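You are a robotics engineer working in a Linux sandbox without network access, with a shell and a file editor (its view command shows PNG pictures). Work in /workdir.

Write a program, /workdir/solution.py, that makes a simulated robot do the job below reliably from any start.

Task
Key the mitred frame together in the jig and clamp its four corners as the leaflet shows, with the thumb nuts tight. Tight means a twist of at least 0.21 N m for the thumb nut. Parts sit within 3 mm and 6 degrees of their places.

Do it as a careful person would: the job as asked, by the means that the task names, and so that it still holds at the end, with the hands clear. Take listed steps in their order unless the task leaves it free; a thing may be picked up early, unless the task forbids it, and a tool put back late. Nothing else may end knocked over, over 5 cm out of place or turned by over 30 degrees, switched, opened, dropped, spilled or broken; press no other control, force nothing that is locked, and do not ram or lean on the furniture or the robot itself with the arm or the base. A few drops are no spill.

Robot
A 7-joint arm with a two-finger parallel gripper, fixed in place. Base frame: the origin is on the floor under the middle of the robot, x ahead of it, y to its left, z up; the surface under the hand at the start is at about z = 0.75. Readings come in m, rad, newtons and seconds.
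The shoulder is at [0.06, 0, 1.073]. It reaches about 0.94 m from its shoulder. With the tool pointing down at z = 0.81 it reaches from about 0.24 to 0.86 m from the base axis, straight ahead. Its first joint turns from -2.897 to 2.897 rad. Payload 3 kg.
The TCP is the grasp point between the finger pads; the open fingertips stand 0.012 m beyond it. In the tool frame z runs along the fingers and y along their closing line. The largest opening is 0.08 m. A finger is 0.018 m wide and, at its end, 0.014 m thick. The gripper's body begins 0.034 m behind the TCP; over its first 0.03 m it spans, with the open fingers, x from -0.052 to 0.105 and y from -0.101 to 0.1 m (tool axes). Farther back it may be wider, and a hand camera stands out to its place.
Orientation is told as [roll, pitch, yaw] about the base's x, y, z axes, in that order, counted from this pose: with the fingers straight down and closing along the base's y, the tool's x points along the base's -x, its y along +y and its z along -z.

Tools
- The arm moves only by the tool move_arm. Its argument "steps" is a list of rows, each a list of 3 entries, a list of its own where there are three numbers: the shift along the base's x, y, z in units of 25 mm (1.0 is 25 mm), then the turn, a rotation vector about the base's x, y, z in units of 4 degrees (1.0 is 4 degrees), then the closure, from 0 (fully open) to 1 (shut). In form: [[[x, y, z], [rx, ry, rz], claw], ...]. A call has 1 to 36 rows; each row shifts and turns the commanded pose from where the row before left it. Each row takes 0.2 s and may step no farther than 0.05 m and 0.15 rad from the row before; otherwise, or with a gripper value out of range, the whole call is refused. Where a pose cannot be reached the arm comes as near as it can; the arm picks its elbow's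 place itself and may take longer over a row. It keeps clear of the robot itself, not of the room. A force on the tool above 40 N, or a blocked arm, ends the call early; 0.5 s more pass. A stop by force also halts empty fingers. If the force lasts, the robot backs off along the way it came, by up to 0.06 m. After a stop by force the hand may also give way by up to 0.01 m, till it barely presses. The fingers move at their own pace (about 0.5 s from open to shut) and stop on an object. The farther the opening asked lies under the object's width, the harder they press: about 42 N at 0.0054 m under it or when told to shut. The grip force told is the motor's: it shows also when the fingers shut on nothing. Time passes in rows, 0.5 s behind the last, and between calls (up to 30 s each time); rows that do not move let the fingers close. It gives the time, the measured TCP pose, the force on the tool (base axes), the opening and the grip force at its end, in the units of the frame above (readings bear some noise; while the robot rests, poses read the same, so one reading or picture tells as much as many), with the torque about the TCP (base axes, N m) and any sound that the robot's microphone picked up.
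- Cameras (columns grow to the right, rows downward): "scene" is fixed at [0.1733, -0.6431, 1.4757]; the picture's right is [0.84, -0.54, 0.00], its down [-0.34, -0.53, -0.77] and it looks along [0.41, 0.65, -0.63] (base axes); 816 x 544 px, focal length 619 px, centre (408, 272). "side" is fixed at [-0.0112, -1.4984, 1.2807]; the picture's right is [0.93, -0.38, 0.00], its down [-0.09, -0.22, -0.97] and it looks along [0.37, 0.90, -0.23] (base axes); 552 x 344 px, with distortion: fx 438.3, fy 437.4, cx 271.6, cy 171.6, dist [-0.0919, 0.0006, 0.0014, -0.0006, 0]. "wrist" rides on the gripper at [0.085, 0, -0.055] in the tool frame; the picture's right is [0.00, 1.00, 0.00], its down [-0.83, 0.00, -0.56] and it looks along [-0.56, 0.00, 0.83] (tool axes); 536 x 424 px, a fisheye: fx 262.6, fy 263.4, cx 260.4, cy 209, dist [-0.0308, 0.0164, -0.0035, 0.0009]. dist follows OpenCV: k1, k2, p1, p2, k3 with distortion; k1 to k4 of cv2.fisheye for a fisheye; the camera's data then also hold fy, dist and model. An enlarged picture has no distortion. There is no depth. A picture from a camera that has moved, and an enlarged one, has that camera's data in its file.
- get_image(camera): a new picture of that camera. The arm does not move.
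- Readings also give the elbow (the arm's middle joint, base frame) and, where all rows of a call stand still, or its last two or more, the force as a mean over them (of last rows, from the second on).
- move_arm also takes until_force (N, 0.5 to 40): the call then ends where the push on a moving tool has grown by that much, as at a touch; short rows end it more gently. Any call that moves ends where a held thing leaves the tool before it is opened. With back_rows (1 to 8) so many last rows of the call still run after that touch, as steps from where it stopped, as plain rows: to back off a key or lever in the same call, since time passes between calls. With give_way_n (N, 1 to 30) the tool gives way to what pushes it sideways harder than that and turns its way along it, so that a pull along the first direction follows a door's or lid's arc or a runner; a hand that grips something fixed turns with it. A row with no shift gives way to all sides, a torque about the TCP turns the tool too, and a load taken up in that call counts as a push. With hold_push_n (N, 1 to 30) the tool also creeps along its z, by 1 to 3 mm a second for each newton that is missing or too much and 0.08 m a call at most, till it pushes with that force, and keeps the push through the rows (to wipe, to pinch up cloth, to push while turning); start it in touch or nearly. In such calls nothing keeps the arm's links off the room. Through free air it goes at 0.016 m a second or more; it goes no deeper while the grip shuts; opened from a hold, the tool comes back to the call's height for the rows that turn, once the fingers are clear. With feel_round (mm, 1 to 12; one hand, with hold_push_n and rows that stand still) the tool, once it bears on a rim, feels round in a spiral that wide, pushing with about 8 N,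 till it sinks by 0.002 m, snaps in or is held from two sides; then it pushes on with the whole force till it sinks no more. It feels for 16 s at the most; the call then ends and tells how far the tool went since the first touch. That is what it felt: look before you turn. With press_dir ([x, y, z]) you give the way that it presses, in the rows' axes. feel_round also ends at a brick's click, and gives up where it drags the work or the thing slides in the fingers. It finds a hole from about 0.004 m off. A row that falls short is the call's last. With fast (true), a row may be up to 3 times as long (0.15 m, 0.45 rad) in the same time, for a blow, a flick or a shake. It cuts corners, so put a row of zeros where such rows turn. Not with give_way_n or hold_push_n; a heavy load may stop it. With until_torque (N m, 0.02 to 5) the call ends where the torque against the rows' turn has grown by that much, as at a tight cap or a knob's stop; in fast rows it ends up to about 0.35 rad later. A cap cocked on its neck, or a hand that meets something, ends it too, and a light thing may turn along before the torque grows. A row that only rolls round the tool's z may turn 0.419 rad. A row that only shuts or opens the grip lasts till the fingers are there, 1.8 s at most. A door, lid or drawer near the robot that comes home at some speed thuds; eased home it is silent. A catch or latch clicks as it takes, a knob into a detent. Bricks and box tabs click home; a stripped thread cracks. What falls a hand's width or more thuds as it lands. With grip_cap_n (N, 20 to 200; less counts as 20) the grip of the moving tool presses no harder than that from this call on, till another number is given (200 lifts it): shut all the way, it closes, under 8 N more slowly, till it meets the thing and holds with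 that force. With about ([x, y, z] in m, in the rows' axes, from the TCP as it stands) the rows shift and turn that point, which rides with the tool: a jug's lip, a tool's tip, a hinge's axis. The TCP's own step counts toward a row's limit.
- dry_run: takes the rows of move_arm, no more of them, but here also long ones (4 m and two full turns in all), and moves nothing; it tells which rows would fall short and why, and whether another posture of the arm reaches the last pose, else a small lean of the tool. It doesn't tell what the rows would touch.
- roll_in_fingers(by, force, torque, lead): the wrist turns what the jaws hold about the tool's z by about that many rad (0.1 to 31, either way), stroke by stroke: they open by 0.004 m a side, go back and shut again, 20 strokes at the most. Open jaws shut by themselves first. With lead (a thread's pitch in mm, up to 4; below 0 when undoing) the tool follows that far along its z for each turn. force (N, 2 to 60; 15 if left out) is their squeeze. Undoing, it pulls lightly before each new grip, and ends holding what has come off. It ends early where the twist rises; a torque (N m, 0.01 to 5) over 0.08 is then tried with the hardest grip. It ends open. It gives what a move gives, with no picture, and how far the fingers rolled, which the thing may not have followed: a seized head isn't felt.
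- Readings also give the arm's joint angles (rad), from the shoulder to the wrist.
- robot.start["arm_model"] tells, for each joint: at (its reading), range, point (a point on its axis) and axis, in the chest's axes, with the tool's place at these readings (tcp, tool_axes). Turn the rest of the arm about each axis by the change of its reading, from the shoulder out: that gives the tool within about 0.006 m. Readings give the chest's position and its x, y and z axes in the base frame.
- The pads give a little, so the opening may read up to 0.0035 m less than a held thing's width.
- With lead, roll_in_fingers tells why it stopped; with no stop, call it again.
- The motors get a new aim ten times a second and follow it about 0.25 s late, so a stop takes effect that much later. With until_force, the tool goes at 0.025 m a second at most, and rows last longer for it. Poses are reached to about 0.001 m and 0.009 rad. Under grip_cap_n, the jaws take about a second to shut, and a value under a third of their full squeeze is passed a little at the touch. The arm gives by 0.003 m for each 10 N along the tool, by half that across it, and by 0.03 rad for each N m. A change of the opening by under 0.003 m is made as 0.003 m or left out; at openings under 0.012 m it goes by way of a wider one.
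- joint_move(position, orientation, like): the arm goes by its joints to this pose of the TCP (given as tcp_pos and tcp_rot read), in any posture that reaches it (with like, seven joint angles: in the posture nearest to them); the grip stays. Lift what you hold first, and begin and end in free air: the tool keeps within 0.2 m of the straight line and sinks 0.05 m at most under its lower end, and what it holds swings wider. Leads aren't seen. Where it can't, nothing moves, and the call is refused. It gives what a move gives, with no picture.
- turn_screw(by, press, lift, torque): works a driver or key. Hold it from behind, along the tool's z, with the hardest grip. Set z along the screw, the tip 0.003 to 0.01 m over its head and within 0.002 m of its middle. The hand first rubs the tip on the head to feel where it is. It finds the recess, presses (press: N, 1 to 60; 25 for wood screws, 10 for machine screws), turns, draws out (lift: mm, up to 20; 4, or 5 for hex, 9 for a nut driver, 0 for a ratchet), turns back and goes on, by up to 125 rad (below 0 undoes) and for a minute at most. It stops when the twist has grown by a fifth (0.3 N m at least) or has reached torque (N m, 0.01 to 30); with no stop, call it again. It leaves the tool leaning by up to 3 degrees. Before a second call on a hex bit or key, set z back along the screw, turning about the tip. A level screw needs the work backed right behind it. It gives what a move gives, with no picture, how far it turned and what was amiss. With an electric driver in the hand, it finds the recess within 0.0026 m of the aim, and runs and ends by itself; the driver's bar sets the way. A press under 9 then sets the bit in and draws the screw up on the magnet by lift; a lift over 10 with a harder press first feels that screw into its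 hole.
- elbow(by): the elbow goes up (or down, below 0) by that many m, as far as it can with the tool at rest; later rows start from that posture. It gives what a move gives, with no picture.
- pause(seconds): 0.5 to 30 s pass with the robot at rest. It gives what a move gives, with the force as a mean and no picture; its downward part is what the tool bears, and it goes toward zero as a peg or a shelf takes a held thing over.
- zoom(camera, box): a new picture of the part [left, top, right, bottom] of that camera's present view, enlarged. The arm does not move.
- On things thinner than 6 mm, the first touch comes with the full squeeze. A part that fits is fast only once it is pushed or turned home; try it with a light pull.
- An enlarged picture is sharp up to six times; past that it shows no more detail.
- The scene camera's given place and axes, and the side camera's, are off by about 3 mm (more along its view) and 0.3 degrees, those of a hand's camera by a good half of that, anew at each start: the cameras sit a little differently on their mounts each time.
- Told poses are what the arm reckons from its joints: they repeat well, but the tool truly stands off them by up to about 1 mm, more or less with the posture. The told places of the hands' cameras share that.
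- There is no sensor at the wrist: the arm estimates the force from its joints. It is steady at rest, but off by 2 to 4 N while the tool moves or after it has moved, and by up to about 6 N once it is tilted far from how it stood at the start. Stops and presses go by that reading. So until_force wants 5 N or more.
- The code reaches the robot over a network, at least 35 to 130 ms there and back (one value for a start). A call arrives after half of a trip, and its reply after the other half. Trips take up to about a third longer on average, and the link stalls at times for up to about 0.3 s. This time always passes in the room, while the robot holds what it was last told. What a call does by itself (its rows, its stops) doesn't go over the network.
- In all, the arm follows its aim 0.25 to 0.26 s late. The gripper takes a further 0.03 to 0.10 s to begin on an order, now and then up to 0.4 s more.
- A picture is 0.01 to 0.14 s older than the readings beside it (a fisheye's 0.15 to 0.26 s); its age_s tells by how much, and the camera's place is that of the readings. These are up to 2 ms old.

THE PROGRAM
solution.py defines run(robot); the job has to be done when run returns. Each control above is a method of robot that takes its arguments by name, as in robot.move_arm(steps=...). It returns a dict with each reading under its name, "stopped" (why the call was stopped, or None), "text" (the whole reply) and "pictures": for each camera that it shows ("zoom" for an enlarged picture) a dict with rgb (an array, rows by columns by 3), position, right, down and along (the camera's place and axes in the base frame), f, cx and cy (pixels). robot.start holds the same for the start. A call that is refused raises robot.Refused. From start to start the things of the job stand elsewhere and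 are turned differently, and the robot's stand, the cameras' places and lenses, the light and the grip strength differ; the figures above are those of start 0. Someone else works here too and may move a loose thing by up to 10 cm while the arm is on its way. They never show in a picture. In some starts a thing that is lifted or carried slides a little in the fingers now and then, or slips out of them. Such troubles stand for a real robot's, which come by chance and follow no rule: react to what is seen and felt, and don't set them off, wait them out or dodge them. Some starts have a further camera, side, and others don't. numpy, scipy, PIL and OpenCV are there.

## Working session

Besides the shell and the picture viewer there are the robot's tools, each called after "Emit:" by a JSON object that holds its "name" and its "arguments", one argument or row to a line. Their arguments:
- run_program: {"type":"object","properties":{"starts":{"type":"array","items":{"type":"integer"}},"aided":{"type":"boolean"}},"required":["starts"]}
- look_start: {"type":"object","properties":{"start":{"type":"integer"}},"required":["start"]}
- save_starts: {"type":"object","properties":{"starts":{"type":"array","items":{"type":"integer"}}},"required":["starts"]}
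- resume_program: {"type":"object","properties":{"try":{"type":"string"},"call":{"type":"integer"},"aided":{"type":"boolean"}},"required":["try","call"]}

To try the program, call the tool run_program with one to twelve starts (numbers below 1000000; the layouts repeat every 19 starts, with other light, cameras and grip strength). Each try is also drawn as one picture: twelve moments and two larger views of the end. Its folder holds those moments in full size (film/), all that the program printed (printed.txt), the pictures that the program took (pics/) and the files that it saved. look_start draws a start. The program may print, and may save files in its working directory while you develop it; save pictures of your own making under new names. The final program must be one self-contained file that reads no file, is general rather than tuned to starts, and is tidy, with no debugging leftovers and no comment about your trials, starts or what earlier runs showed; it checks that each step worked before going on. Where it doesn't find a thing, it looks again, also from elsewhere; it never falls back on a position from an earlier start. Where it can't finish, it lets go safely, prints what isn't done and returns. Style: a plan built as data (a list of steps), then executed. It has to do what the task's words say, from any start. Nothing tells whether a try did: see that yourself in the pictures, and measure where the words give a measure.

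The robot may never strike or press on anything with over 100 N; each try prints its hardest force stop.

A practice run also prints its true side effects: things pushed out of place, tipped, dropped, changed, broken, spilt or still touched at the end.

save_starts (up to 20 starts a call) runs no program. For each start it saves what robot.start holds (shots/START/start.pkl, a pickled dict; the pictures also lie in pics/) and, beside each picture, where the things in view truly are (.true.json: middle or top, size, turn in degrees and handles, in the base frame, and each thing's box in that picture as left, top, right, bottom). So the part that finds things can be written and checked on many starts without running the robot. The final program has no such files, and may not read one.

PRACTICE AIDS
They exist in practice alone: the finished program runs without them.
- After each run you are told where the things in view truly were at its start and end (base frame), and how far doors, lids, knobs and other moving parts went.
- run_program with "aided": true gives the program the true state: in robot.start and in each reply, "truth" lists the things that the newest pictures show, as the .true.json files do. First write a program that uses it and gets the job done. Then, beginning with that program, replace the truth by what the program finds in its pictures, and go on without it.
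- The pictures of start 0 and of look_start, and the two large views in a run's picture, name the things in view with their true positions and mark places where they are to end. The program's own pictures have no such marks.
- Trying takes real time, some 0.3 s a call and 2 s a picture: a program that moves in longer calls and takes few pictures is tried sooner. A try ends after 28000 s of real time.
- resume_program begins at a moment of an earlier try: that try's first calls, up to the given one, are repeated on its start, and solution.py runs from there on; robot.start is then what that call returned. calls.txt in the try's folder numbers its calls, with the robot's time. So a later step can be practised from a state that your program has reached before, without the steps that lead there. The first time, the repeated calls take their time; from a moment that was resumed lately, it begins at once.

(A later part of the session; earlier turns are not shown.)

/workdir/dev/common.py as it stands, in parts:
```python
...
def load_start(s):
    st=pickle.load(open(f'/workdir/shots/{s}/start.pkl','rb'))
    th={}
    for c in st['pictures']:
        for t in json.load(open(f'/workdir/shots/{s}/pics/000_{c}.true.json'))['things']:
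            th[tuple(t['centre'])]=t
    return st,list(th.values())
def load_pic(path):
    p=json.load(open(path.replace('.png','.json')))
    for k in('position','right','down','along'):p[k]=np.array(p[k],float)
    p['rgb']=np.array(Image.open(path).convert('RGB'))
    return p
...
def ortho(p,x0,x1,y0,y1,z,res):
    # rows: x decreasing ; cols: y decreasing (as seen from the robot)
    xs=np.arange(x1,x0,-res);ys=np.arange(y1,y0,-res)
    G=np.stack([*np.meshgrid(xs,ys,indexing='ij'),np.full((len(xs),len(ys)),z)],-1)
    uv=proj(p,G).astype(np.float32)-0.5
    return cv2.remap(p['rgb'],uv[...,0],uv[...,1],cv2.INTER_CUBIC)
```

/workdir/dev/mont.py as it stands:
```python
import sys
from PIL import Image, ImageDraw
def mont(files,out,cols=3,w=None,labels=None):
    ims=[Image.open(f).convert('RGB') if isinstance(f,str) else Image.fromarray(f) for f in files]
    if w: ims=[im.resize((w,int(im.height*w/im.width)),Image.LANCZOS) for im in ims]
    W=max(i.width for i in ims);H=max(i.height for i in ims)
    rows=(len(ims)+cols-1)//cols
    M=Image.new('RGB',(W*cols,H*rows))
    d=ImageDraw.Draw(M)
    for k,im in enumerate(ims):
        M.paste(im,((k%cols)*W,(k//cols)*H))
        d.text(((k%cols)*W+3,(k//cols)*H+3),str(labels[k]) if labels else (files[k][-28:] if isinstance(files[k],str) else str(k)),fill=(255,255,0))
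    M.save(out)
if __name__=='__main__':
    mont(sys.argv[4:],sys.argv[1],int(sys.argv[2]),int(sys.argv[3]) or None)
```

View /workdir/viz/a.png

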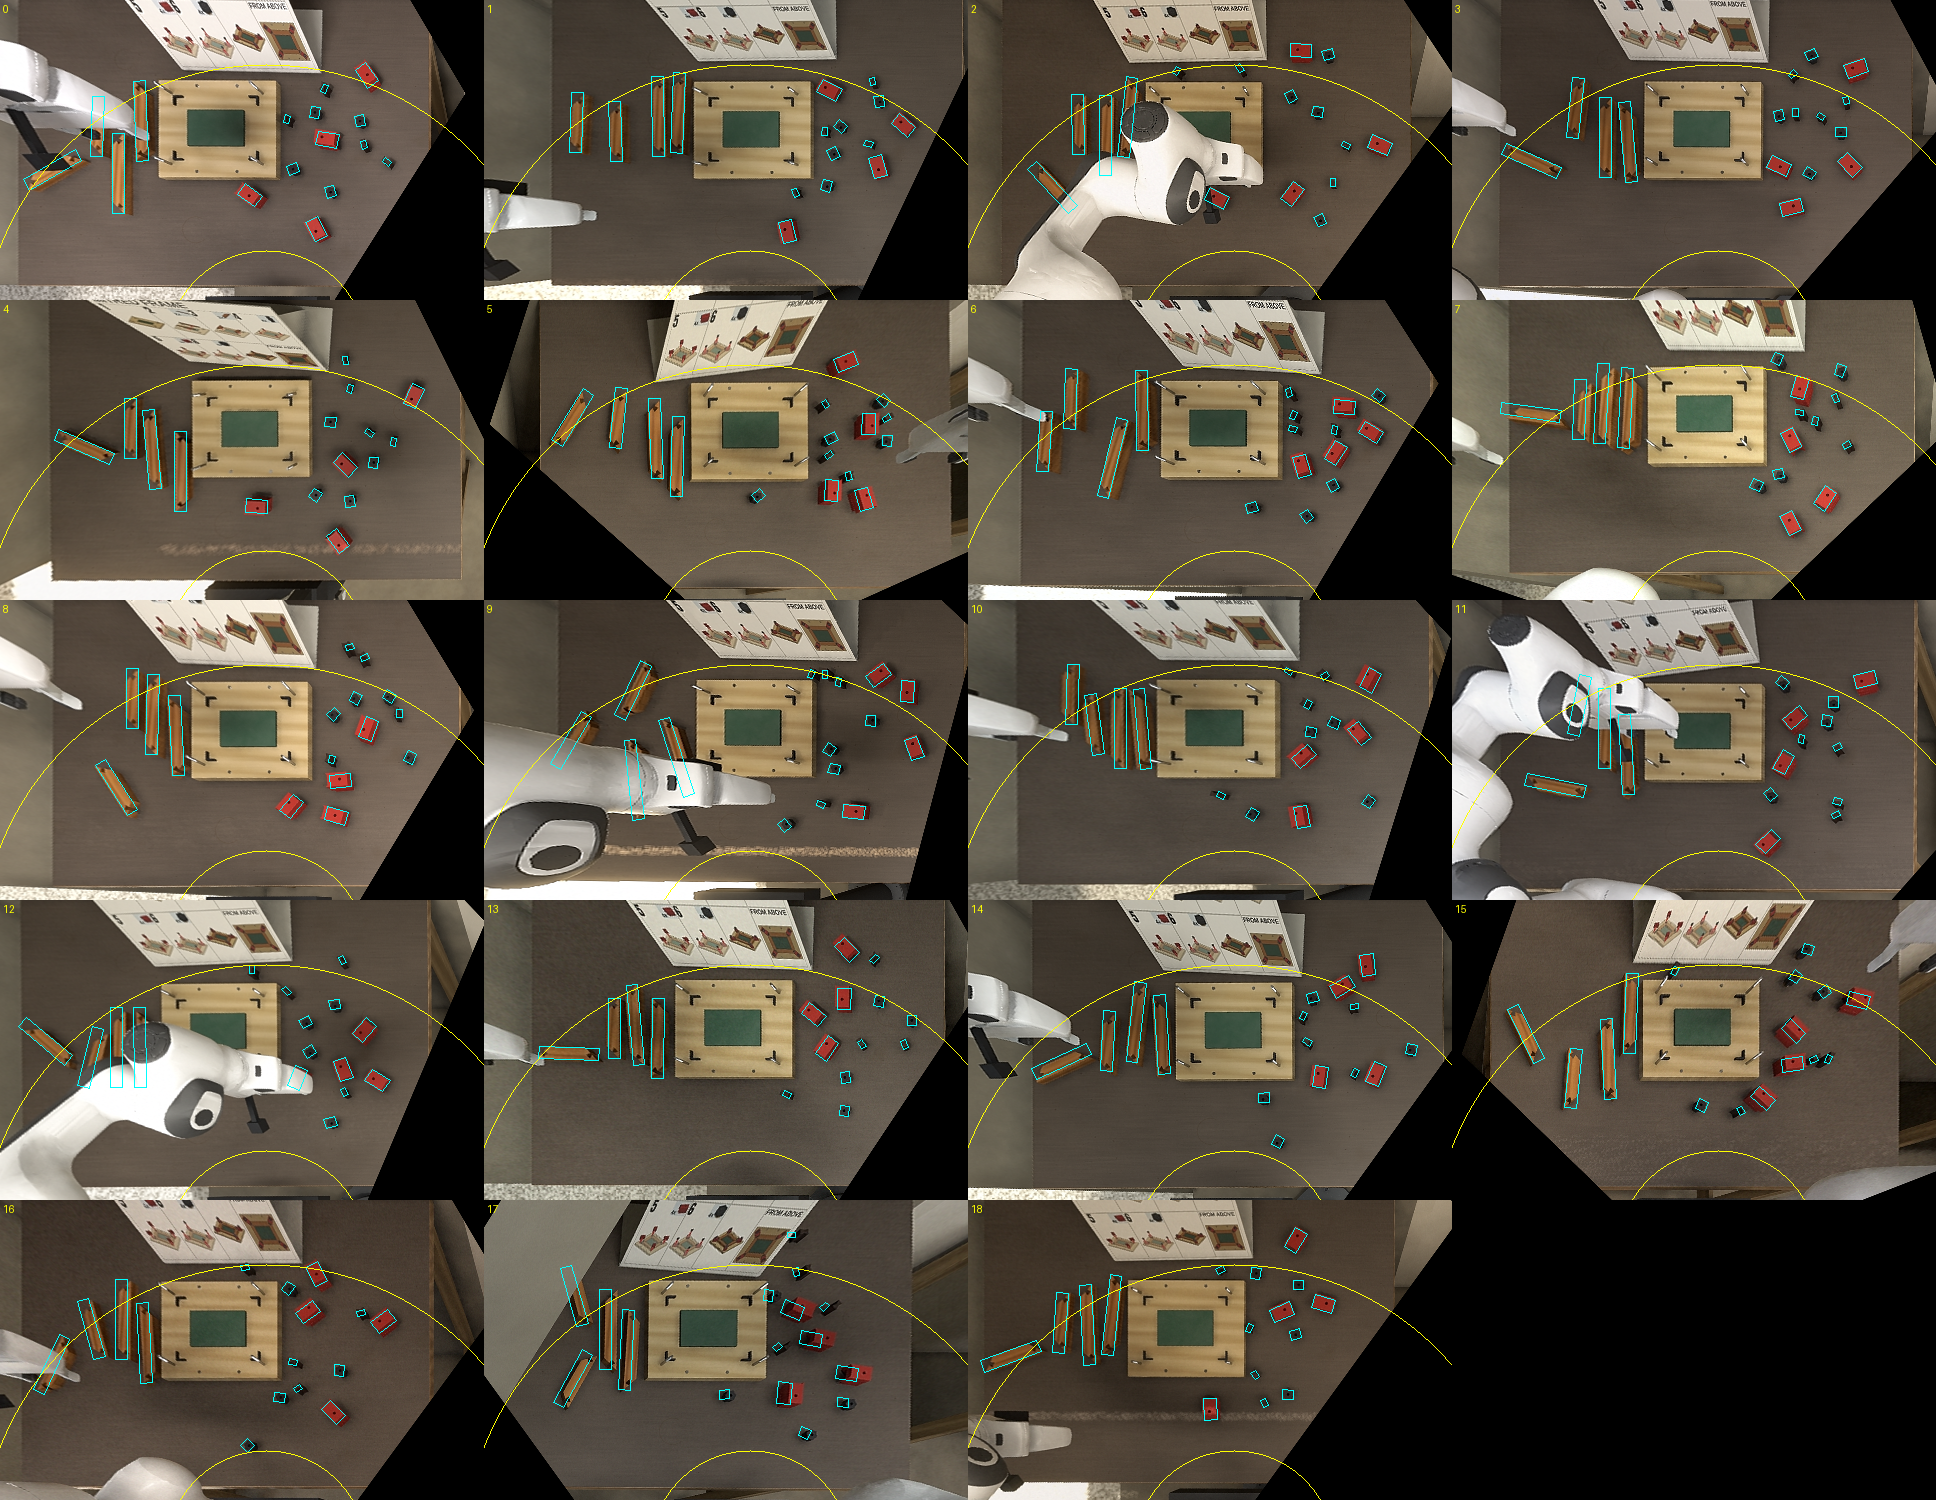

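```bash
cd /workdir; cat > dev/basic.py <<'EOF'
import numpy as np, time, pickle, json
from scipy.spatial.transform import Rotation as Rot
R0=np.diag([-1.,1,-1])
def Rz(a): return Rot.from_rotvec([0,0,a]).as_matrix()
def Ry(a): return Rot.from_rotvec([0,a,0]).as_matrix()
def Rx(a): return Rot.from_rotvec([a,0,0]).as_matrix()
def down(yaw,tilt=0): return Rz(np.radians(yaw))@Ry(np.radians(tilt))@R0
def brief(r):
    return ' | '.join(l for l in r['text'].split('\n') if not l.startswith(('chest','elbow')))
class Arm:
    def __init__(s,robot):
        s.r=robot;s.last=robot.start;s.claw=0.
        s.p,s.R=s.meas();s.log=[]
    def meas(s):
        return np.array(s.last['tcp_pos']),Rot.from_euler('xyz',s.last['tcp_rot']).as_matrix()@R0
    def sync(s): s.p,s.R=s.meas()
    def rows(s,rows,**kw):
        t=time.time()
        s.last=s.r.move_arm(steps=rows,**kw)
        print('  move',len(rows),kw,'real %.1f'%(time.time()-t),list(s.last.get('pictures',{})),brief(s.last))
        return s.last
    def go(s,p,R=None,claw=None,v=0.04,w=0.13,tail=0,**kw):
        p=np.array(p,float);R=s.R if R is None else R
        if claw is not None:s.claw=claw
        d=p-s.p;rv=Rot.from_matrix(R@s.R.T).as_rotvec()
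        n=max(1,int(np.ceil(max(np.linalg.norm(d)/v,np.linalg.norm(rv)/w))))
        rows=[[(d/n/0.025).tolist(),(np.degrees(rv)/n/4).tolist(),s.claw]]*n+[[[0,0,0],[0,0,0],s.claw]]*tail
        for i in range(0,len(rows),36):
            r=s.rows(rows[i:i+36],**kw)
            if r['stopped']:break
        s.p,s.R=p,R
        if r['stopped']:s.sync()
        mp,mR=s.meas()
        print('     err mm',np.round((mp-p)*1e3,1),'deg',np.round(np.degrees(Rot.from_matrix(mR@R.T).as_rotvec()),2))
        return r
    def grip(s,c,**kw):
        s.claw=c
        return s.rows([[[0,0,0],[0,0,0],c]],**kw)
    def pic(s,cam='wrist'):
        r=s.r.get_image(camera=cam);return r['pictures'][cam]
    def zoomat(s,p,X,z,cam='wrist'):
        u=proj(p,X);H,W=p['rgb'].shape[:2]
        b=[u[0]-W/2/z,u[1]-H/2/z,u[0]+W/2/z,u[1]+H/2/z]
        t=time.time()
        r=s.r.zoom(camera=cam,box=[int(round(x)) for x in b])
        q=r['pictures']['zoom']
        print('  zoom',np.round(b),'real %.1f'%(time.time()-t),r['text'],{k:(v if k!='rgb' else v.shape) for k,v in q.items()})
        return q
def proj(p,X):
    X=np.asarray(X,float)
    d=X-p['position']
    x=d@p['right'];y=d@p['down'];z=d@p['along']
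    m=p.get('model');fy=p.get('fy',p['f'])
    if m=='fisheye':
        r=np.hypot(x,y);th=np.arctan2(r,z);k=p['dist']
        td=th*(1+k[0]*th**2+k[1]*th**4+k[2]*th**6+k[3]*th**8)
        s=td/np.maximum(r,1e-12);a=x*s;b=y*s
    else:
        a=x/z;b=y/z
    return np.stack([p['f']*a+p['cx'],fy*b+p['cy']],-1)
EOF
cat dev/basic.py > solution.py; cat >> solution.py <<'EOF'
def run(robot):
    import os,sys
    print(os.getcwd(),os.path.exists('/workdir/dev'),[x for x in dir(robot) if not x.startswith('_')])
    A=Arm(robot)
    J=np.array([0.665,0.15,0.768])
    A.go([0.66,0.15,0.98],down(0));p=A.pic();A.zoomat(p,J,1.5);A.zoomat(p,J,3)
    A.go([0.66,0.15,0.98],down(90));p=A.pic();A.zoomat(p,J,1.5)
    A.go([0.62,0.15,0.98],down(180));p=A.pic();A.zoomat(p,J,1.5)
    A.go([0.62,0.15,0.98],down(90));A.go([0.62,0.15,0.98],down(0))
    # corner close up
    C=np.array([0.565,0.02,0.775])
    A.go(C+[0,0,0.07],down(0));p=A.pic();A.zoomat(p,C,2);A.zoomat(p,C+[-0.015,-0.015,0.015],5)
    A.go(C+[0,0,0.07],down(90));p=A.pic();A.zoomat(p,C,2);A.zoomat(p,C+[-0.015,-0.015,0.015],5)
    for X,yaws in(([0.466,0.051,0.765],(0,90)),([0.545,-0.077,0.759],(0,90)),([0.617,-0.291,0.764],(-74,16)),([0.43,0.44,0.765],(0,90))):
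        for y in yaws:
            X=np.array(X)
            A.go(X+[0,0,0.06],down(y));p=A.pic();A.zoomat(p,X,4)
EOF
```

```text
(no output)
```

Emit:
{"name": "run_program", "arguments": {
  "starts": [0]
}}

```text
start 0: the program crashed; ended at 2 s after 3 calls; force stops 0; side effects: none; picture: runs/003_start0/film.png
truly, at the start (base frame, m): long mitred moulding middle [0.689, 0.378, 0.759], turned -178.0 degrees; short mitred moulding middle [0.673, 0.509, 0.759], turned -1.0 degrees; long mitred moulding middle [0.53, 0.446, 0.759], turned 0.0 degrees; short mitred moulding middle [0.542, 0.643, 0.759], turned -60.0 degrees; butterfly key middle [0.785, -0.172, 0.764], turned -18.0 degrees; corner hold-down middle [0.466, 0.051, 0.765], turned 53.0 degrees; butterfly key middle [0.694, -0.059, 0.764], turned -19.0 degrees; corner hold-down middle [0.632, -0.181, 0.765], turned -99.0 degrees; butterfly key middle [0.617, -0.291, 0.764], turned 16.0 degrees; corner hold-down middle [0.825, -0.299, 0.765], turned 36.0 degrees; butterfly key middle [0.566, -0.36, 0.764], turned -126.0 degrees; corner hold-down middle [0.365, -0.149, 0.765], turned 28.0 degrees; thumb nut middle [0.689, -0.278, 0.759], turned 9.0 degrees; thumb nut middle [0.714, -0.143, 0.759], turned 171.0 degrees; thumb nut middle [0.545, -0.077, 0.759], turned 111.0 degrees; thumb nut middle [0.476, -0.19, 0.759], turned 15.0 degrees
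truly, at the end (base frame, m): long mitred moulding middle [0.689, 0.378, 0.759], turned -178.0 degrees; short mitred moulding middle [0.673, 0.509, 0.759], turned -1.0 degrees; long mitred moulding middle [0.53, 0.446, 0.759], turned 0.0 degrees; short mitred moulding middle [0.542, 0.643, 0.759], turned -60.0 degrees; butterfly key middle [0.785, -0.172, 0.764], turned -18.0 degrees; corner hold-down middle [0.466, 0.051, 0.765], turned 53.0 degrees; butterfly key middle [0.694, -0.059, 0.764], turned -19.0 degrees; corner hold-down middle [0.632, -0.181, 0.765], turned -99.0 degrees; butterfly key middle [0.617, -0.291, 0.764], turned 16.0 degrees; corner hold-down middle [0.825, -0.299, 0.765], turned 36.0 degrees; butterfly key middle [0.566, -0.36, 0.764], turned -126.0 degrees; corner hold-down middle [0.365, -0.149, 0.765], turned 28.0 degrees; thumb nut middle [0.689, -0.278, 0.759], turned 9.0 degrees; thumb nut middle [0.714, -0.143, 0.759], turned 171.0 degrees; thumb nut middle [0.545, -0.077, 0.759], turned 111.0 degrees; thumb nut middle [0.476, -0.19, 0.759], turned 15.0 degrees
/workdir/runs/003_start0 True ['Refused', 'start']
  move 6 {} real 0.5 [] time_s: 1.8 | tcp_pos: [0.6595, 0.1503, 0.9797] | tcp_rot: [-0.002, 0.006, 0.0] | contact_force: [-1.0, 0.4, -0.7] | wrist_torque: [-0.13, 0.05, -0.07] | gripper_width: 0.08 | gripper_force: 0.0 | joint angles: [0.192, 0.305, 0.058, 1.904, -0.023, 0.939, 0.26] | joints allow a turn about the tool's z of: [1.92, -4.014]
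     err mm [-0.5  0.3 -0.3] deg [-0.11  0.34  0.  ]
Traceback (most recent call last):
  File "solution.py", line 66, in run
    A.go([0.66,0.15,0.98],down(0));p=A.pic();A.zoomat(p,J,1.5);A.zoomat(p,J,3)
                                             ~~~~~~~~^^^^^^^^^
  File "solution.py", line 45, in zoomat
    r=s.r.zoom(camera=cam,box=[int(round(x)) for x in b])
Refused: -2 is not a number from 0 to 424
```

```bash
cd /workdir; python3 - <<'EOF'
for f in('dev/basic.py','solution.py'):
    s=open(f).read()
    s=s.replace("        b=[u[0]-W/2/z","        u=np.clip(u,[W/2/z,H/2/z],[W-W/2/z,H-H/2/z])\n        b=[u[0]-W/2/z")
    open(f,'w').write(s)
EOF
```

```text
(no output)
```

Emit:
{"name": "run_program", "arguments": {
  "starts": [0],
  "aided": true
}}

```text
start 0: the program ran to its end; ended at 53 s after 44 calls; force stops 0; side effects: none; picture: runs/004_start0/film.png
truly, at the start (base frame, m): long mitred moulding middle [0.689, 0.378, 0.759], turned -178.0 degrees; short mitred moulding middle [0.673, 0.509, 0.759], turned -1.0 degrees; long mitred moulding middle [0.53, 0.446, 0.759], turned 0.0 degrees; short mitred moulding middle [0.542, 0.643, 0.759], turned -60.0 degrees; butterfly key middle [0.785, -0.172, 0.764], turned -18.0 degrees; corner hold-down middle [0.466, 0.051, 0.765], turned 53.0 degrees; butterfly key middle [0.694, -0.059, 0.764], turned -19.0 degrees; corner hold-down middle [0.632, -0.181, 0.765], turned -99.0 degrees; butterfly key middle [0.617, -0.291, 0.764], turned 16.0 degrees; corner hold-down middle [0.825, -0.299, 0.765], turned 36.0 degrees; butterfly key middle [0.566, -0.36, 0.764], turned -126.0 degrees; corner hold-down middle [0.365, -0.149, 0.765], turned 28.0 degrees; thumb nut middle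 [0.689, -0.278, 0.759], turned 9.0 degrees; thumb nut middle [0.714, -0.143, 0.759], turned 171.0 degrees; thumb nut middle [0.545, -0.077, 0.759], turned 111.0 degrees; thumb nut middle [0.476, -0.19, 0.759], turned 15.0 degrees
truly, at the end (base frame, m): long mitred moulding middle [0.689, 0.378, 0.759], turned -178.0 degrees; short mitred moulding middle [0.673, 0.509, 0.759], turned -1.0 degrees; long mitred moulding middle [0.53, 0.446, 0.759], turned 0.0 degrees; short mitred moulding middle [0.542, 0.643, 0.759], turned -60.0 degrees; butterfly key middle [0.785, -0.172, 0.764], turned -18.0 degrees; corner hold-down middle [0.466, 0.051, 0.765], turned 53.0 degrees; butterfly key middle [0.694, -0.059, 0.764], turned -19.0 degrees; corner hold-down middle [0.632, -0.181, 0.765], turned -99.0 degrees; butterfly key middle [0.617, -0.291, 0.764], turned 16.0 degrees; corner hold-down middle [0.825, -0.299, 0.765], turned 36.0 degrees; butterfly key middle [0.566, -0.36, 0.764], turned -126.0 degrees; corner hold-down middle [0.365, -0.149, 0.765], turned 28.0 degrees; thumb nut middle [0.689, -0.278, 0.759], turned 9.0 degrees; thumb nut middle [0.714, -0.143, 0.759], turned 171.0 degrees; thumb nut middle [0.545, -0.077, 0.759], turned 111.0 degrees; thumb nut middle [0.476, -0.19, 0.759], turned 15.0 degrees
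': array([ 0.592 , -0.2079,  0.8786]), 'right': array([9.616e-01, 2.744e-01, 8.000e-04]), 'down': array([ 0.2271, -0.7972,  0.5594]), 'along': array([ 0.1542, -0.5378, -0.8288]), 'f': 999.8, 'cx': 256.7, 'cy': 206.6, 'age_s': 0.227, 'rgb': (536, 536, 3)}
  move 13 {} real 0.9 [] time_s: 44.0 | tcp_pos: [0.616, -0.2898, 0.8232] | tcp_rot: [0.002, 0.002, 0.278] | contact_force: [-1.1, 0.9, -1.4] | wrist_torque: [-0.22, -0.01, 0.1] | gripper_width: 0.08 | gripper_force: 0.1 | joint angles: [-0.464, 0.59, -0.017, 1.913, 0.016, 0.641, -0.768] | joints allow a turn about the tool's z of: [3.316, -3.491]
     err mm [-1.   1.2 -0.8] deg [ 0.08  0.14 -0.07]
  zoom [191. 170. 325. 276.] real 0.5 3.81 times; it has an f, cx and cy of its own {'position': array([ 0.5337, -0.3136,  0.8782]), 'right': array([-2.748e-01,  9.616e-01,  9.000e-04]), 'down': array([0.7962, 0.227 , 0.5609]), 'along': array([ 0.5391,  0.1547, -0.8279]), 'f': 999.8, 'cx': 277.9, 'cy': 210.7, 'age_s': 0.216, 'rgb': (536, 536, 3)}
  move 19 {} real 1.2 [] time_s: 48.9 | tcp_pos: [0.4299, 0.4415, 0.8252] | tcp_rot: [-0.003, -0.002, 0.0] | contact_force: [-0.8, 0.2, 1.0] | wrist_torque: [0.09, 0.12, 0.02] | gripper_width: 0.08 | gripper_force: 0.0 | joint angles: [0.712, 0.478, 0.155, 2.117, -0.14, 0.557, 0.97] | joints allow a turn about the tool's z of: [1.92, -5.236]
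     err mm [-0.1  1.5  0.2] deg [-0.17 -0.11 -0.  ]
  zoom [191. 168. 325. 274.] real 0.5 3.81 times; it has an f, cx and cy of its own {'position': array([0.3438, 0.4419, 0.88  ]), 'right': array([ 3.0e-04,  1.0e+00, -3.2e-03]), 'down': array([0.8264, 0.0016, 0.5631]), 'along': array([ 0.5631, -0.0028, -0.8264]), 'f': 1001.6, 'cx': 277.9, 'cy': 219.0, 'age_s': 0.233, 'rgb': (536, 536, 3)}
  move 13 {} real 0.8 [] time_s: 52.3 | tcp_pos: [0.4304, 0.4416, 0.8252] | tcp_rot: [0.0, 0.002, 1.569] | contact_force: [0.0, 0.7, -0.2] | wrist_torque: [-0.14, 0.16, 0.1] | gripper_width: 0.08 | gripper_force: 0.0 | joint angles: [0.415, 0.527, 0.445, 2.105, -0.401, 0.592, -0.424] | joints allow a turn about the tool's z of: [3.491, -3.665]
     err mm [0.4 1.6 0.2] deg [-0.11  0.   -0.1 ]
  zoom [193. 164. 327. 270.] real 0.5 3.83 times; it has an f, cx and cy of its own {'position': array([0.4295, 0.3568, 0.8801]), 'right': array([-1.e+00, -2.e-04, -1.e-03]), 'down': array([-8.000e-04,  8.279e-01,  5.609e-01]), 'along': array([ 7.000e-04,  5.609e-01, -8.279e-01]), 'f': 1004.5, 'cx': 269.6, 'cy': 235.1, 'age_s': 0.229, 'rgb': (536, 536, 3)}
```

```bash
cd /workdir/runs/004_start0; grep -E "err mm|joints allow" printed.txt | sed -e 's/| contact.*joint angles/ q/' | cut -c1-230; ls pics | grep png | tr '\n' ' '; python3 ../../dev/mont.py ../../viz/a.png 3 0 $(ls pics/*zoom.png | head -8) pics/002_wrist.png;  python3 ../../dev/mont.py ../../viz/b.png 4 0 $(ls pics/*zoom.png | tail -8)
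```

```text
  move 6 {} real 0.5 [] time_s: 1.8 | tcp_pos: [0.6595, 0.1503, 0.9797] | tcp_rot: [-0.002, 0.006, 0.0]  q: [0.192, 0.305, 0.058, 1.904, -0.023, 0.939, 0.26] | joints allow a turn about the tool's z of: [1.92, -4.014]
     err mm [-0.5  0.3 -0.3] deg [-0.11  0.34  0.  ]
  move 13 {} real 0.8 [] time_s: 5.4 | tcp_pos: [0.6601, 0.1503, 0.98] | tcp_rot: [0.0, -0.002, 1.574]  q: [0.012, 0.312, 0.25, 1.906, -0.094, 0.934, -1.269] | joints allow a turn about the tool's z of: [3.491, -2.443]
     err mm [0.1 0.3 0. ] deg [0.11 0.   0.18]
  move 13 {} real 0.8 [] time_s: 8.9 | tcp_pos: [0.6194, 0.1497, 0.98] | tcp_rot: [-0.002, 0.005, 3.14]  q: [-0.168, 0.213, 0.443, 2.068, -0.117, 0.88, -2.798] | joints allow a turn about the tool's z of: [4.887, -0.873]
     err mm [-0.6 -0.3  0. ] deg [ 0.11 -0.29 -0.09]
  move 13 {} real 0.9 [] time_s: 12.4 | tcp_pos: [0.6195, 0.1502, 0.9802] | tcp_rot: [-0.002, 0.002, 1.569]  q: [-0.017, 0.202, 0.29, 2.063, -0.077, 0.885, -1.253] | joints allow a turn about the tool's z of: [3.316, -2.443]
     err mm [-0.5  0.2  0.2] deg [-0.11 -0.11 -0.1 ]
  move 13 {} real 1.0 [] time_s: 15.6 | tcp_pos: [0.6194, 0.1501, 0.9797] | tcp_rot: [-0.004, -0.002, -0.002]  q: [0.12, 0.197, 0.147, 2.065, -0.042, 0.883, 0.293] | joints allow a turn about the tool's z of: [1.745, -4.014]
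     err mm [-0.6  0.1 -0.3] deg [-0.23 -0.11 -0.11]
  move 5 {} real 0.4 [] time_s: 17.2 | tcp_pos: [0.5643, 0.0201, 0.8448] | tcp_rot: [0.0, -0.002, 0.004]  q: [-0.024, 0.278, 0.059, 2.384, -0.037, 0.48, 0.063] | joints allow a turn about the tool's z of: [2.793, -4.363]
     err mm [-0.7  0.1 -0.2] deg [ 0.   -0.11  0.23]
  move 13 {} real 0.8 [] time_s: 20.9 | tcp_pos: [0.5647, 0.0201, 0.8449] | tcp_rot: [-0.002, 0.005, 1.576]  q: [-0.286, 0.293, 0.307, 2.381, -0.197, 0.487, -1.393] | joints allow a turn about the tool's z of: [4.363, -2.793]
     err mm [-0.3  0.1 -0.1] deg [-0.29 -0.12  0.3 ]
  move 13 {} real 0.8 [] time_s: 24.5 | tcp_pos: [0.4656, 0.0507, 0.8255] | tcp_rot: [0.0, -0.004, 0.0]  q: [0.012, 0.143, 0.103, 2.695, -0.049, 0.3, 0.159] | joints allow a turn about the tool's z of: [2.094, -4.538]
     err mm [-0.4 -0.3  0.5] deg [ 0.   -0.23  0.  ]
  move 13 {} real 0.8 [] time_s: 28.0 | tcp_pos: [0.4659, 0.0514, 0.8253] | tcp_rot: [-0.002, 0.0, 1.573]  q: [-0.223, 0.154, 0.316, 2.691, -0.161, 0.305, -1.332] | joints allow a turn about the tool's z of: [3.665, -2.967]
     err mm [-0.1  0.4  0.3] deg [ 0.   -0.11  0.13]
  move 13 {} real 0.8 [] time_s: 31.5 | tcp_pos: [0.5452, -0.0766, 0.819] | tcp_rot: [-0.002, 0.005, 0.002]  q: [-0.127, 0.319, -0.026, 2.419, 0.017, 0.408, -0.169] | joints allow a turn about the tool's z of: [2.967, -4.189]
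     err mm [0.2 0.4 0. ] deg [-0.11  0.29  0.11]
  move 13 {} real 0.8 [] time_s: 35.0 | tcp_pos: [0.5448, -0.0766, 0.8194] | tcp_rot: [-0.002, -0.002, 1.574]  q: [-0.445, 0.33, 0.258, 2.421, -0.206, 0.408, -1.583] | joints allow a turn about the tool's z of: [4.538, -2.618]
     err mm [-0.2  0.4  0.4] deg [ 0.11 -0.11  0.18]
  move 23 {} real 1.3 [] time_s: 40.5 | tcp_pos: [0.6161, -0.2893, 0.823] | tcp_rot: [0.0, 0.006, -1.295]  q: [-0.178, 0.62, -0.312, 1.904, 0.3, 0.667, 0.62] | joints allow a turn about the tool's z of: [1.745, -5.061]
     err mm [-0.9  1.7 -1. ] deg [ 0.33  0.09 -0.2 ]
  move 13 {} real 0.9 [] time_s: 44.0 | tcp_pos: [0.616, -0.2898, 0.8232] | tcp_rot: [0.002, 0.002, 0.278]  q: [-0.464, 0.59, -0.017, 1.913, 0.016, 0.641, -0.768] | joints allow a turn about the tool's z of: [3.316, -3.491]
     err mm [-1.   1.2 -0.8] deg [ 0.08  0.14 -0.07]
  move 19 {} real 1.2 [] time_s: 48.9 | tcp_pos: [0.4299, 0.4415, 0.8252] | tcp_rot: [-0.003, -0.002, 0.0]  q: [0.712, 0.478, 0.155, 2.117, -0.14, 0.557, 0.97] | joints allow a turn about the tool's z of: [1.92, -5.236]
     err mm [-0.1  1.5  0.2] deg [-0.17 -0.11 -0.  ]
  move 13 {} real 0.8 [] time_s: 52.3 | tcp_pos: [0.4304, 0.4416, 0.8252] | tcp_rot: [0.0, 0.002, 1.569]  q: [0.415, 0.527, 0.445, 2.105, -0.401, 0.592, -0.424] | joints allow a turn about the tool's z of: [3.491, -3.665]
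     err mm [0.4 1.6 0.2] deg [-0.11  0.   -0.1 ]
000_scene.png 000_side.png 000_wrist.png 002_wrist.png 003_zoom.png 004_zoom.png 007_wrist.png 008_zoom.png 010_wrist.png 011_zoom.png 016_wrist.png 017_zoom.png 019_zoom.png 021_wrist.png 022_zoom.png 023_zoom.png 026_wrist.png 027_zoom.png 029_wrist.png 030_zoom.png 033_wrist.png 034_zoom.png 036_wrist.png 037_zoom.png 040_wrist.png 041_zoom.png 043_wrist.png 044_zoom.png 047_wrist.png 048_zoom.png 050_wrist.png 051_zoom.png 
```

View /workdir/viz/a.png

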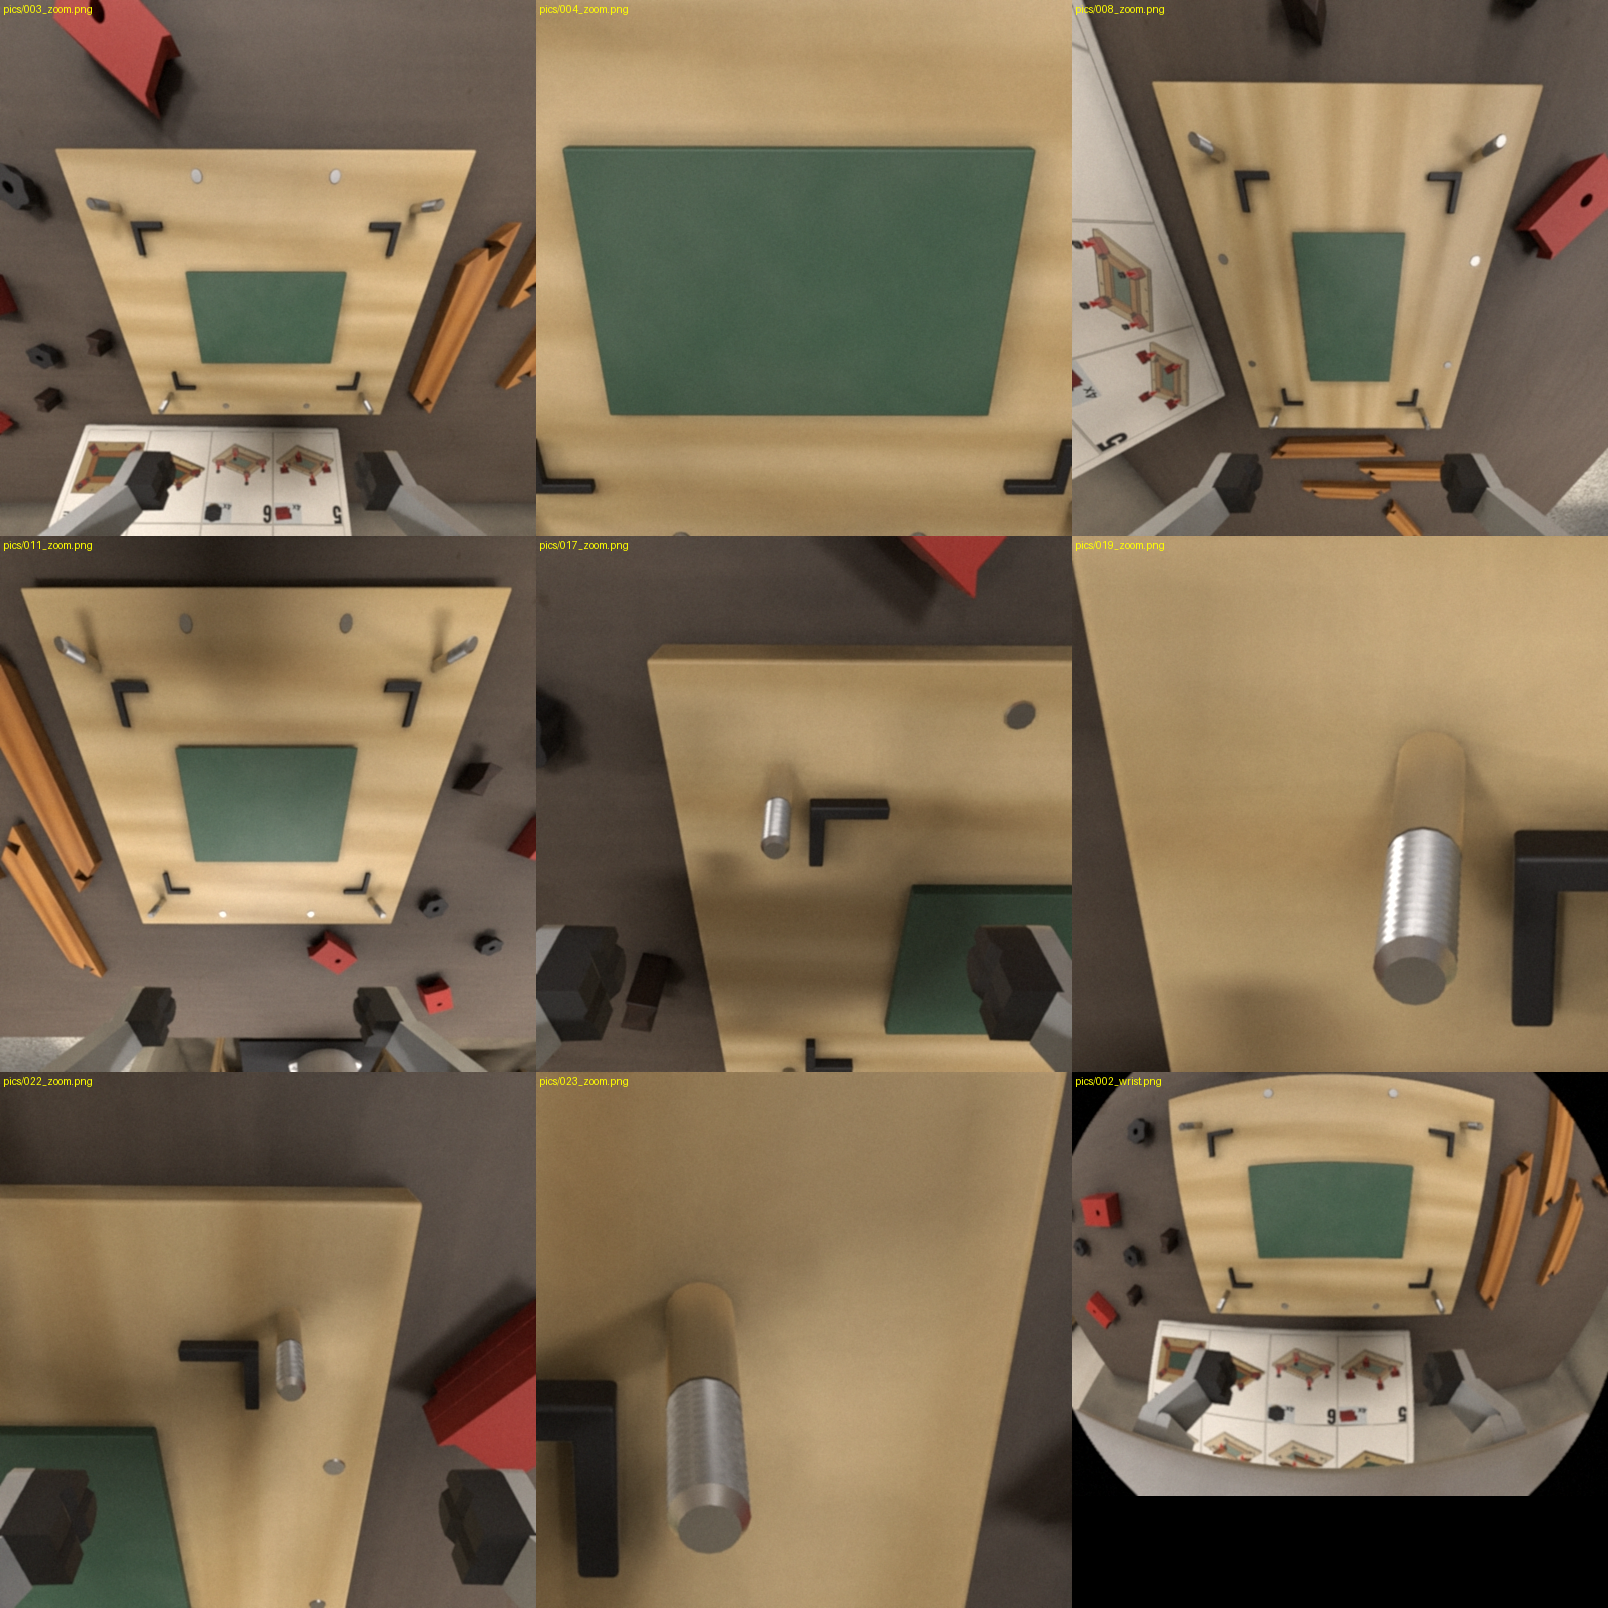

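View /workdir/viz/b.png

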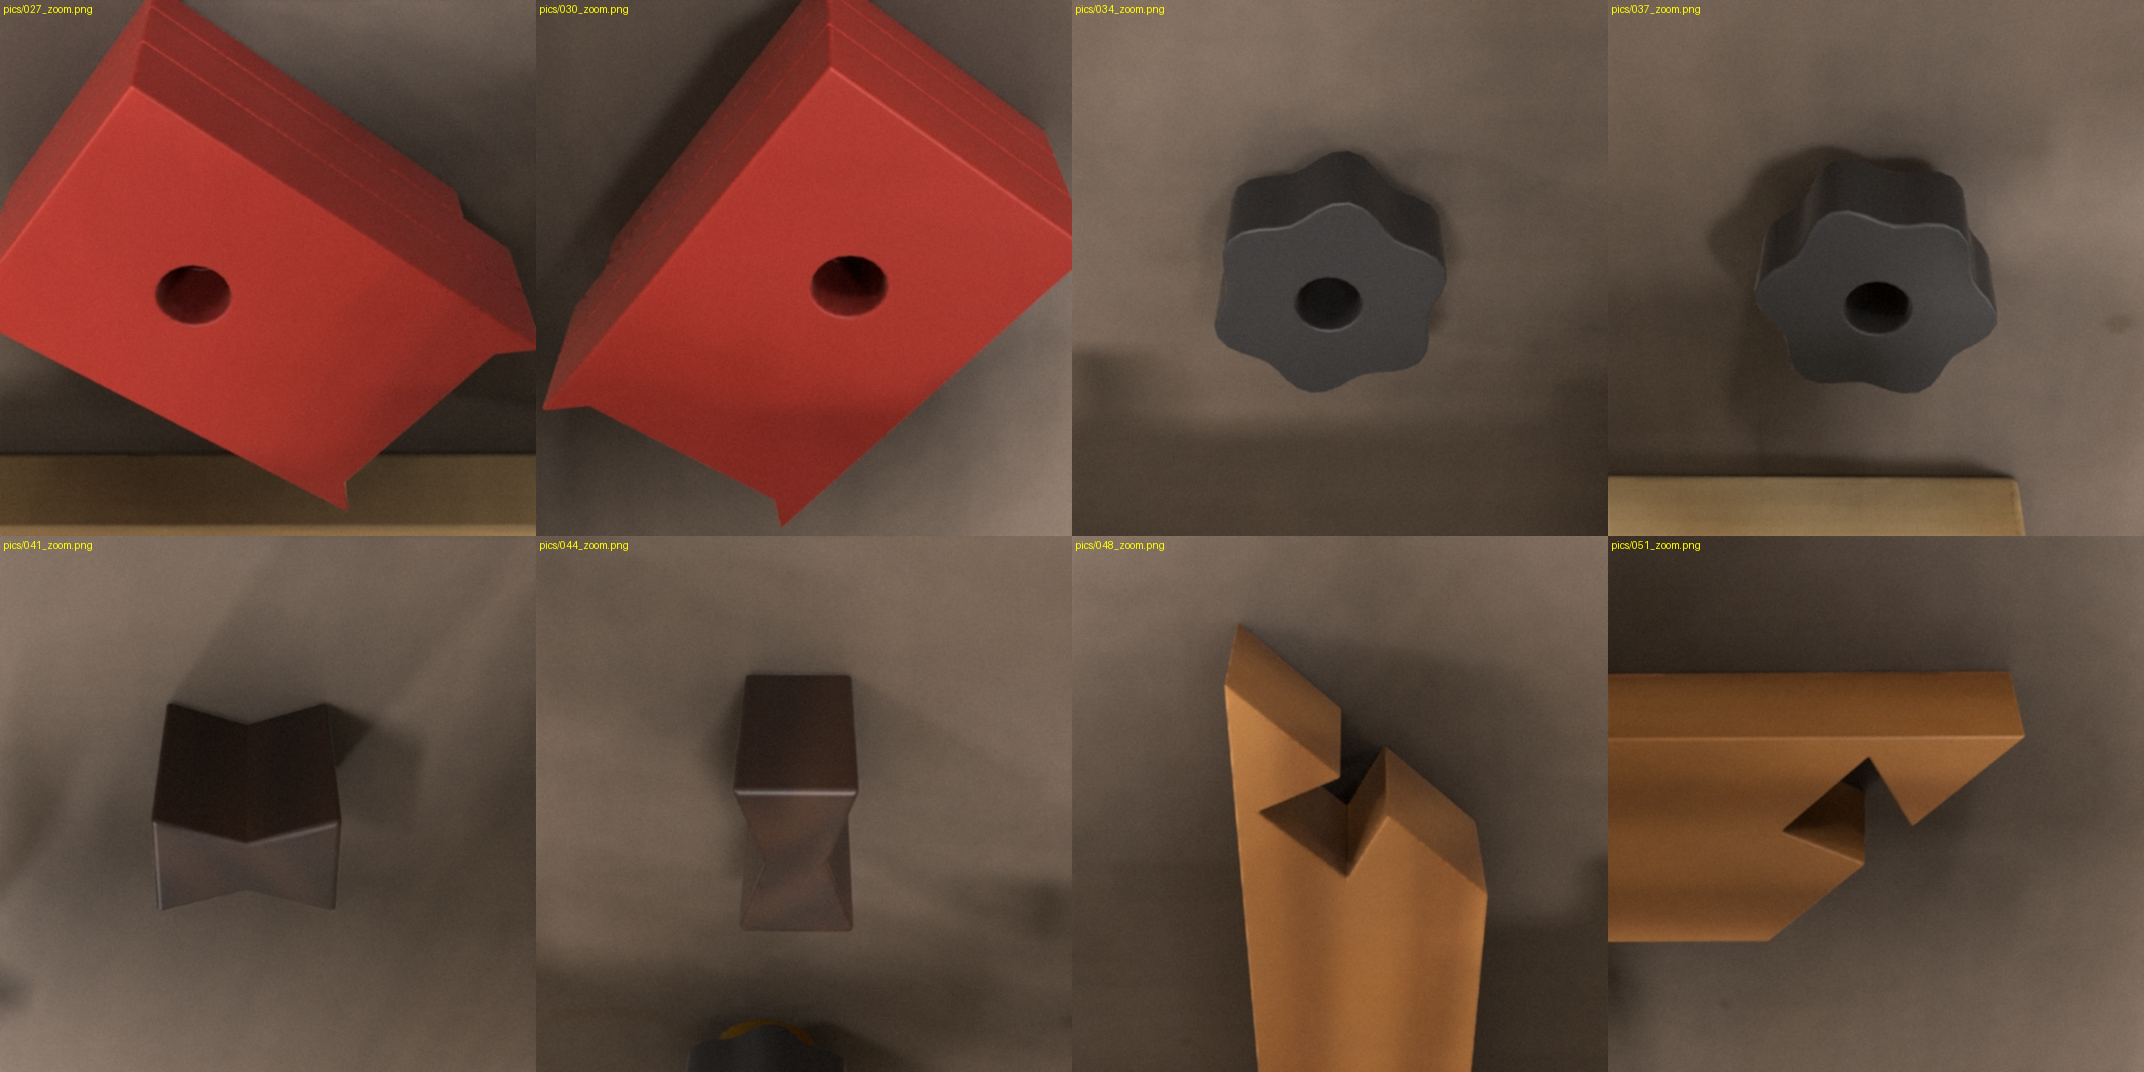

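```bash
cd /workdir; python3 - <<'EOF'
import sys,re,glob;sys.path.insert(0,'/workdir/dev')
from common import *
from scipy.spatial.transform import Rotation as Rot
np.set_printoptions(precision=4,suppress=True,linewidth=160)
R0=np.diag([-1.,1,-1])
for s in range(0,19,2):
    st,T=load_start(s);p=st['pictures']['wrist']
    R=Rot.from_euler('xyz',st['tcp_rot']).as_matrix()@R0
    am=st['arm_model']
    R2=np.array(am['tool_axes']).T
    C=np.array([p['right'],p['down'],p['along']]).T
    print(s,R.T@(p['position']-st['tcp_pos']),R2.T@(p['position']-st['tcp_pos']),(R2.T@C)[:,2],(R2.T@C)[:,0],p['cx'],p['cy'],p['fy'],p['dist'],np.array(am['tcp'])+[0,0,1.073]-st['tcp_pos'])
from mont import mont
d='/workdir/runs/004_start0/pics/'
def grid(o,x1,y1,res,step):
    o=o.copy()
    for k in range(0,o.shape[0],int(round(step/res))):
        cv2.line(o,(0,k),(8,k),(0,255,255),1);cv2.putText(o,'%.0f'%((x1-k*res)*1e3),(10,k+4),0,0.35,(0,255,255),1)
    for k in range(0,o.shape[1],int(round(step/res))):
        cv2.line(o,(k,0),(k,8),(0,255,255),1);cv2.putText(o,'%.0f'%((y1-k*res)*1e3),(k-10,20),0,0.35,(0,255,255),1)
    return o
ims=[]
for f,c,z,h in(('003',(0.665,0.15),0.768,0.2),('017',(0.57,0.03),0.768,0.06),('019',(0.56,0.015),0.81,0.03),('027',(0.466,0.051),0.78,0.04),('034',(0.545,-0.077),0.769,0.02),('041',(0.617,-0.291),0.779,0.02),('051',(0.43,0.445),0.768,0.03),('048',(0.43,0.445),0.768,0.03)):
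    p=load_pic(d+f+'_zoom.png');res=h/250
    ims.append(grid(ortho(p,c[0]-h,c[0]+h,c[1]-h,c[1]+h,z,res),c[0]+h,c[1]+h,res,h/5))
mont(ims,'/workdir/viz/a.png',4)
EOF
```

```text
0 [ 0.086   0.0004 -0.0545] [ 0.086   0.0004 -0.0545] [-0.5625 -0.0004  0.8268] [-0.0004  1.      0.0002] 260.4 209.0 263.4 [-0.0308  0.0164 -0.0035  0.0009] [-0.0001  0.0001 -0.0002]
2 [ 0.0862 -0.0001 -0.0544] [ 0.0862 -0.0001 -0.0544] [-0.5616  0.0009  0.8275] [ 0.0003  1.     -0.0009] 260.4 209.0 263.4 [-0.0308  0.0164 -0.0035  0.0009] [0.     0.0002 0.    ]
4 [ 0.0844  0.0006 -0.0549] [ 0.0844  0.0005 -0.0549] [-0.5627  0.0004  0.8265] [-0.      1.     -0.0004] 260.4 209.0 263.4 [-0.0308  0.0164 -0.0035  0.0009] [-0.0001  0.0001  0.0002]
6 [ 0.0843 -0.0008 -0.0546] [ 0.0843 -0.0008 -0.0546] [-0.5616 -0.0006  0.8275] [0.0001 1.     0.0009] 260.4 209.0 263.4 [-0.0308  0.0164 -0.0035  0.0009] [ 0.     -0.0001  0.    ]
8 [ 0.0848 -0.001  -0.0549] [ 0.0848 -0.0009 -0.0549] [-0.5626 -0.0002  0.8268] [0.0003 1.     0.0005] 260.4 209.0 263.4 [-0.0308  0.0164 -0.0035  0.0009] [-0.0002  0.      0.0001]
10 [ 0.0861  0.0005 -0.0548] [ 0.0861  0.0005 -0.0549] [-0.5626 -0.      0.8268] [-0.0004  1.     -0.0003] 260.4 209.0 263.4 [-0.0308  0.0164 -0.0035  0.0009] [0.     0.0002 0.0002]
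12 [ 0.0848  0.0012 -0.0544] [ 0.0848  0.0011 -0.0543] [-0.5616  0.0012  0.8274] [ 0.0004  1.     -0.0011] 260.4 209.0 263.4 [-0.0308  0.0164 -0.0035  0.0009] [ 0.      0.     -0.0001]
14 [ 0.0858 -0.0008 -0.0546] [ 0.0858 -0.0008 -0.0546] [-0.5627 -0.0005  0.8267] [0.0004 1.     0.0008] 260.4 209.0 263.4 [-0.0308  0.0164 -0.0035  0.0009] [ 0.     -0.0002  0.    ]
16 [ 0.0845 -0.0003 -0.0545] [ 0.0845 -0.0003 -0.0545] [-0.5621 -0.0006  0.8272] [0.0005 1.     0.0011] 260.4 209.0 263.4 [-0.0308  0.0164 -0.0035  0.0009] [-0.0002  0.0001  0.    ]
18 [ 0.086  -0.0006 -0.0548] [ 0.086  -0.0006 -0.0548] [-0.5621 -0.0019  0.8271] [-0.0011  1.      0.0014] 260.4 209.0 263.4 [-0.0308  0.0164 -0.0035  0.0009] [-0.0001  0.0001  0.0001]
```

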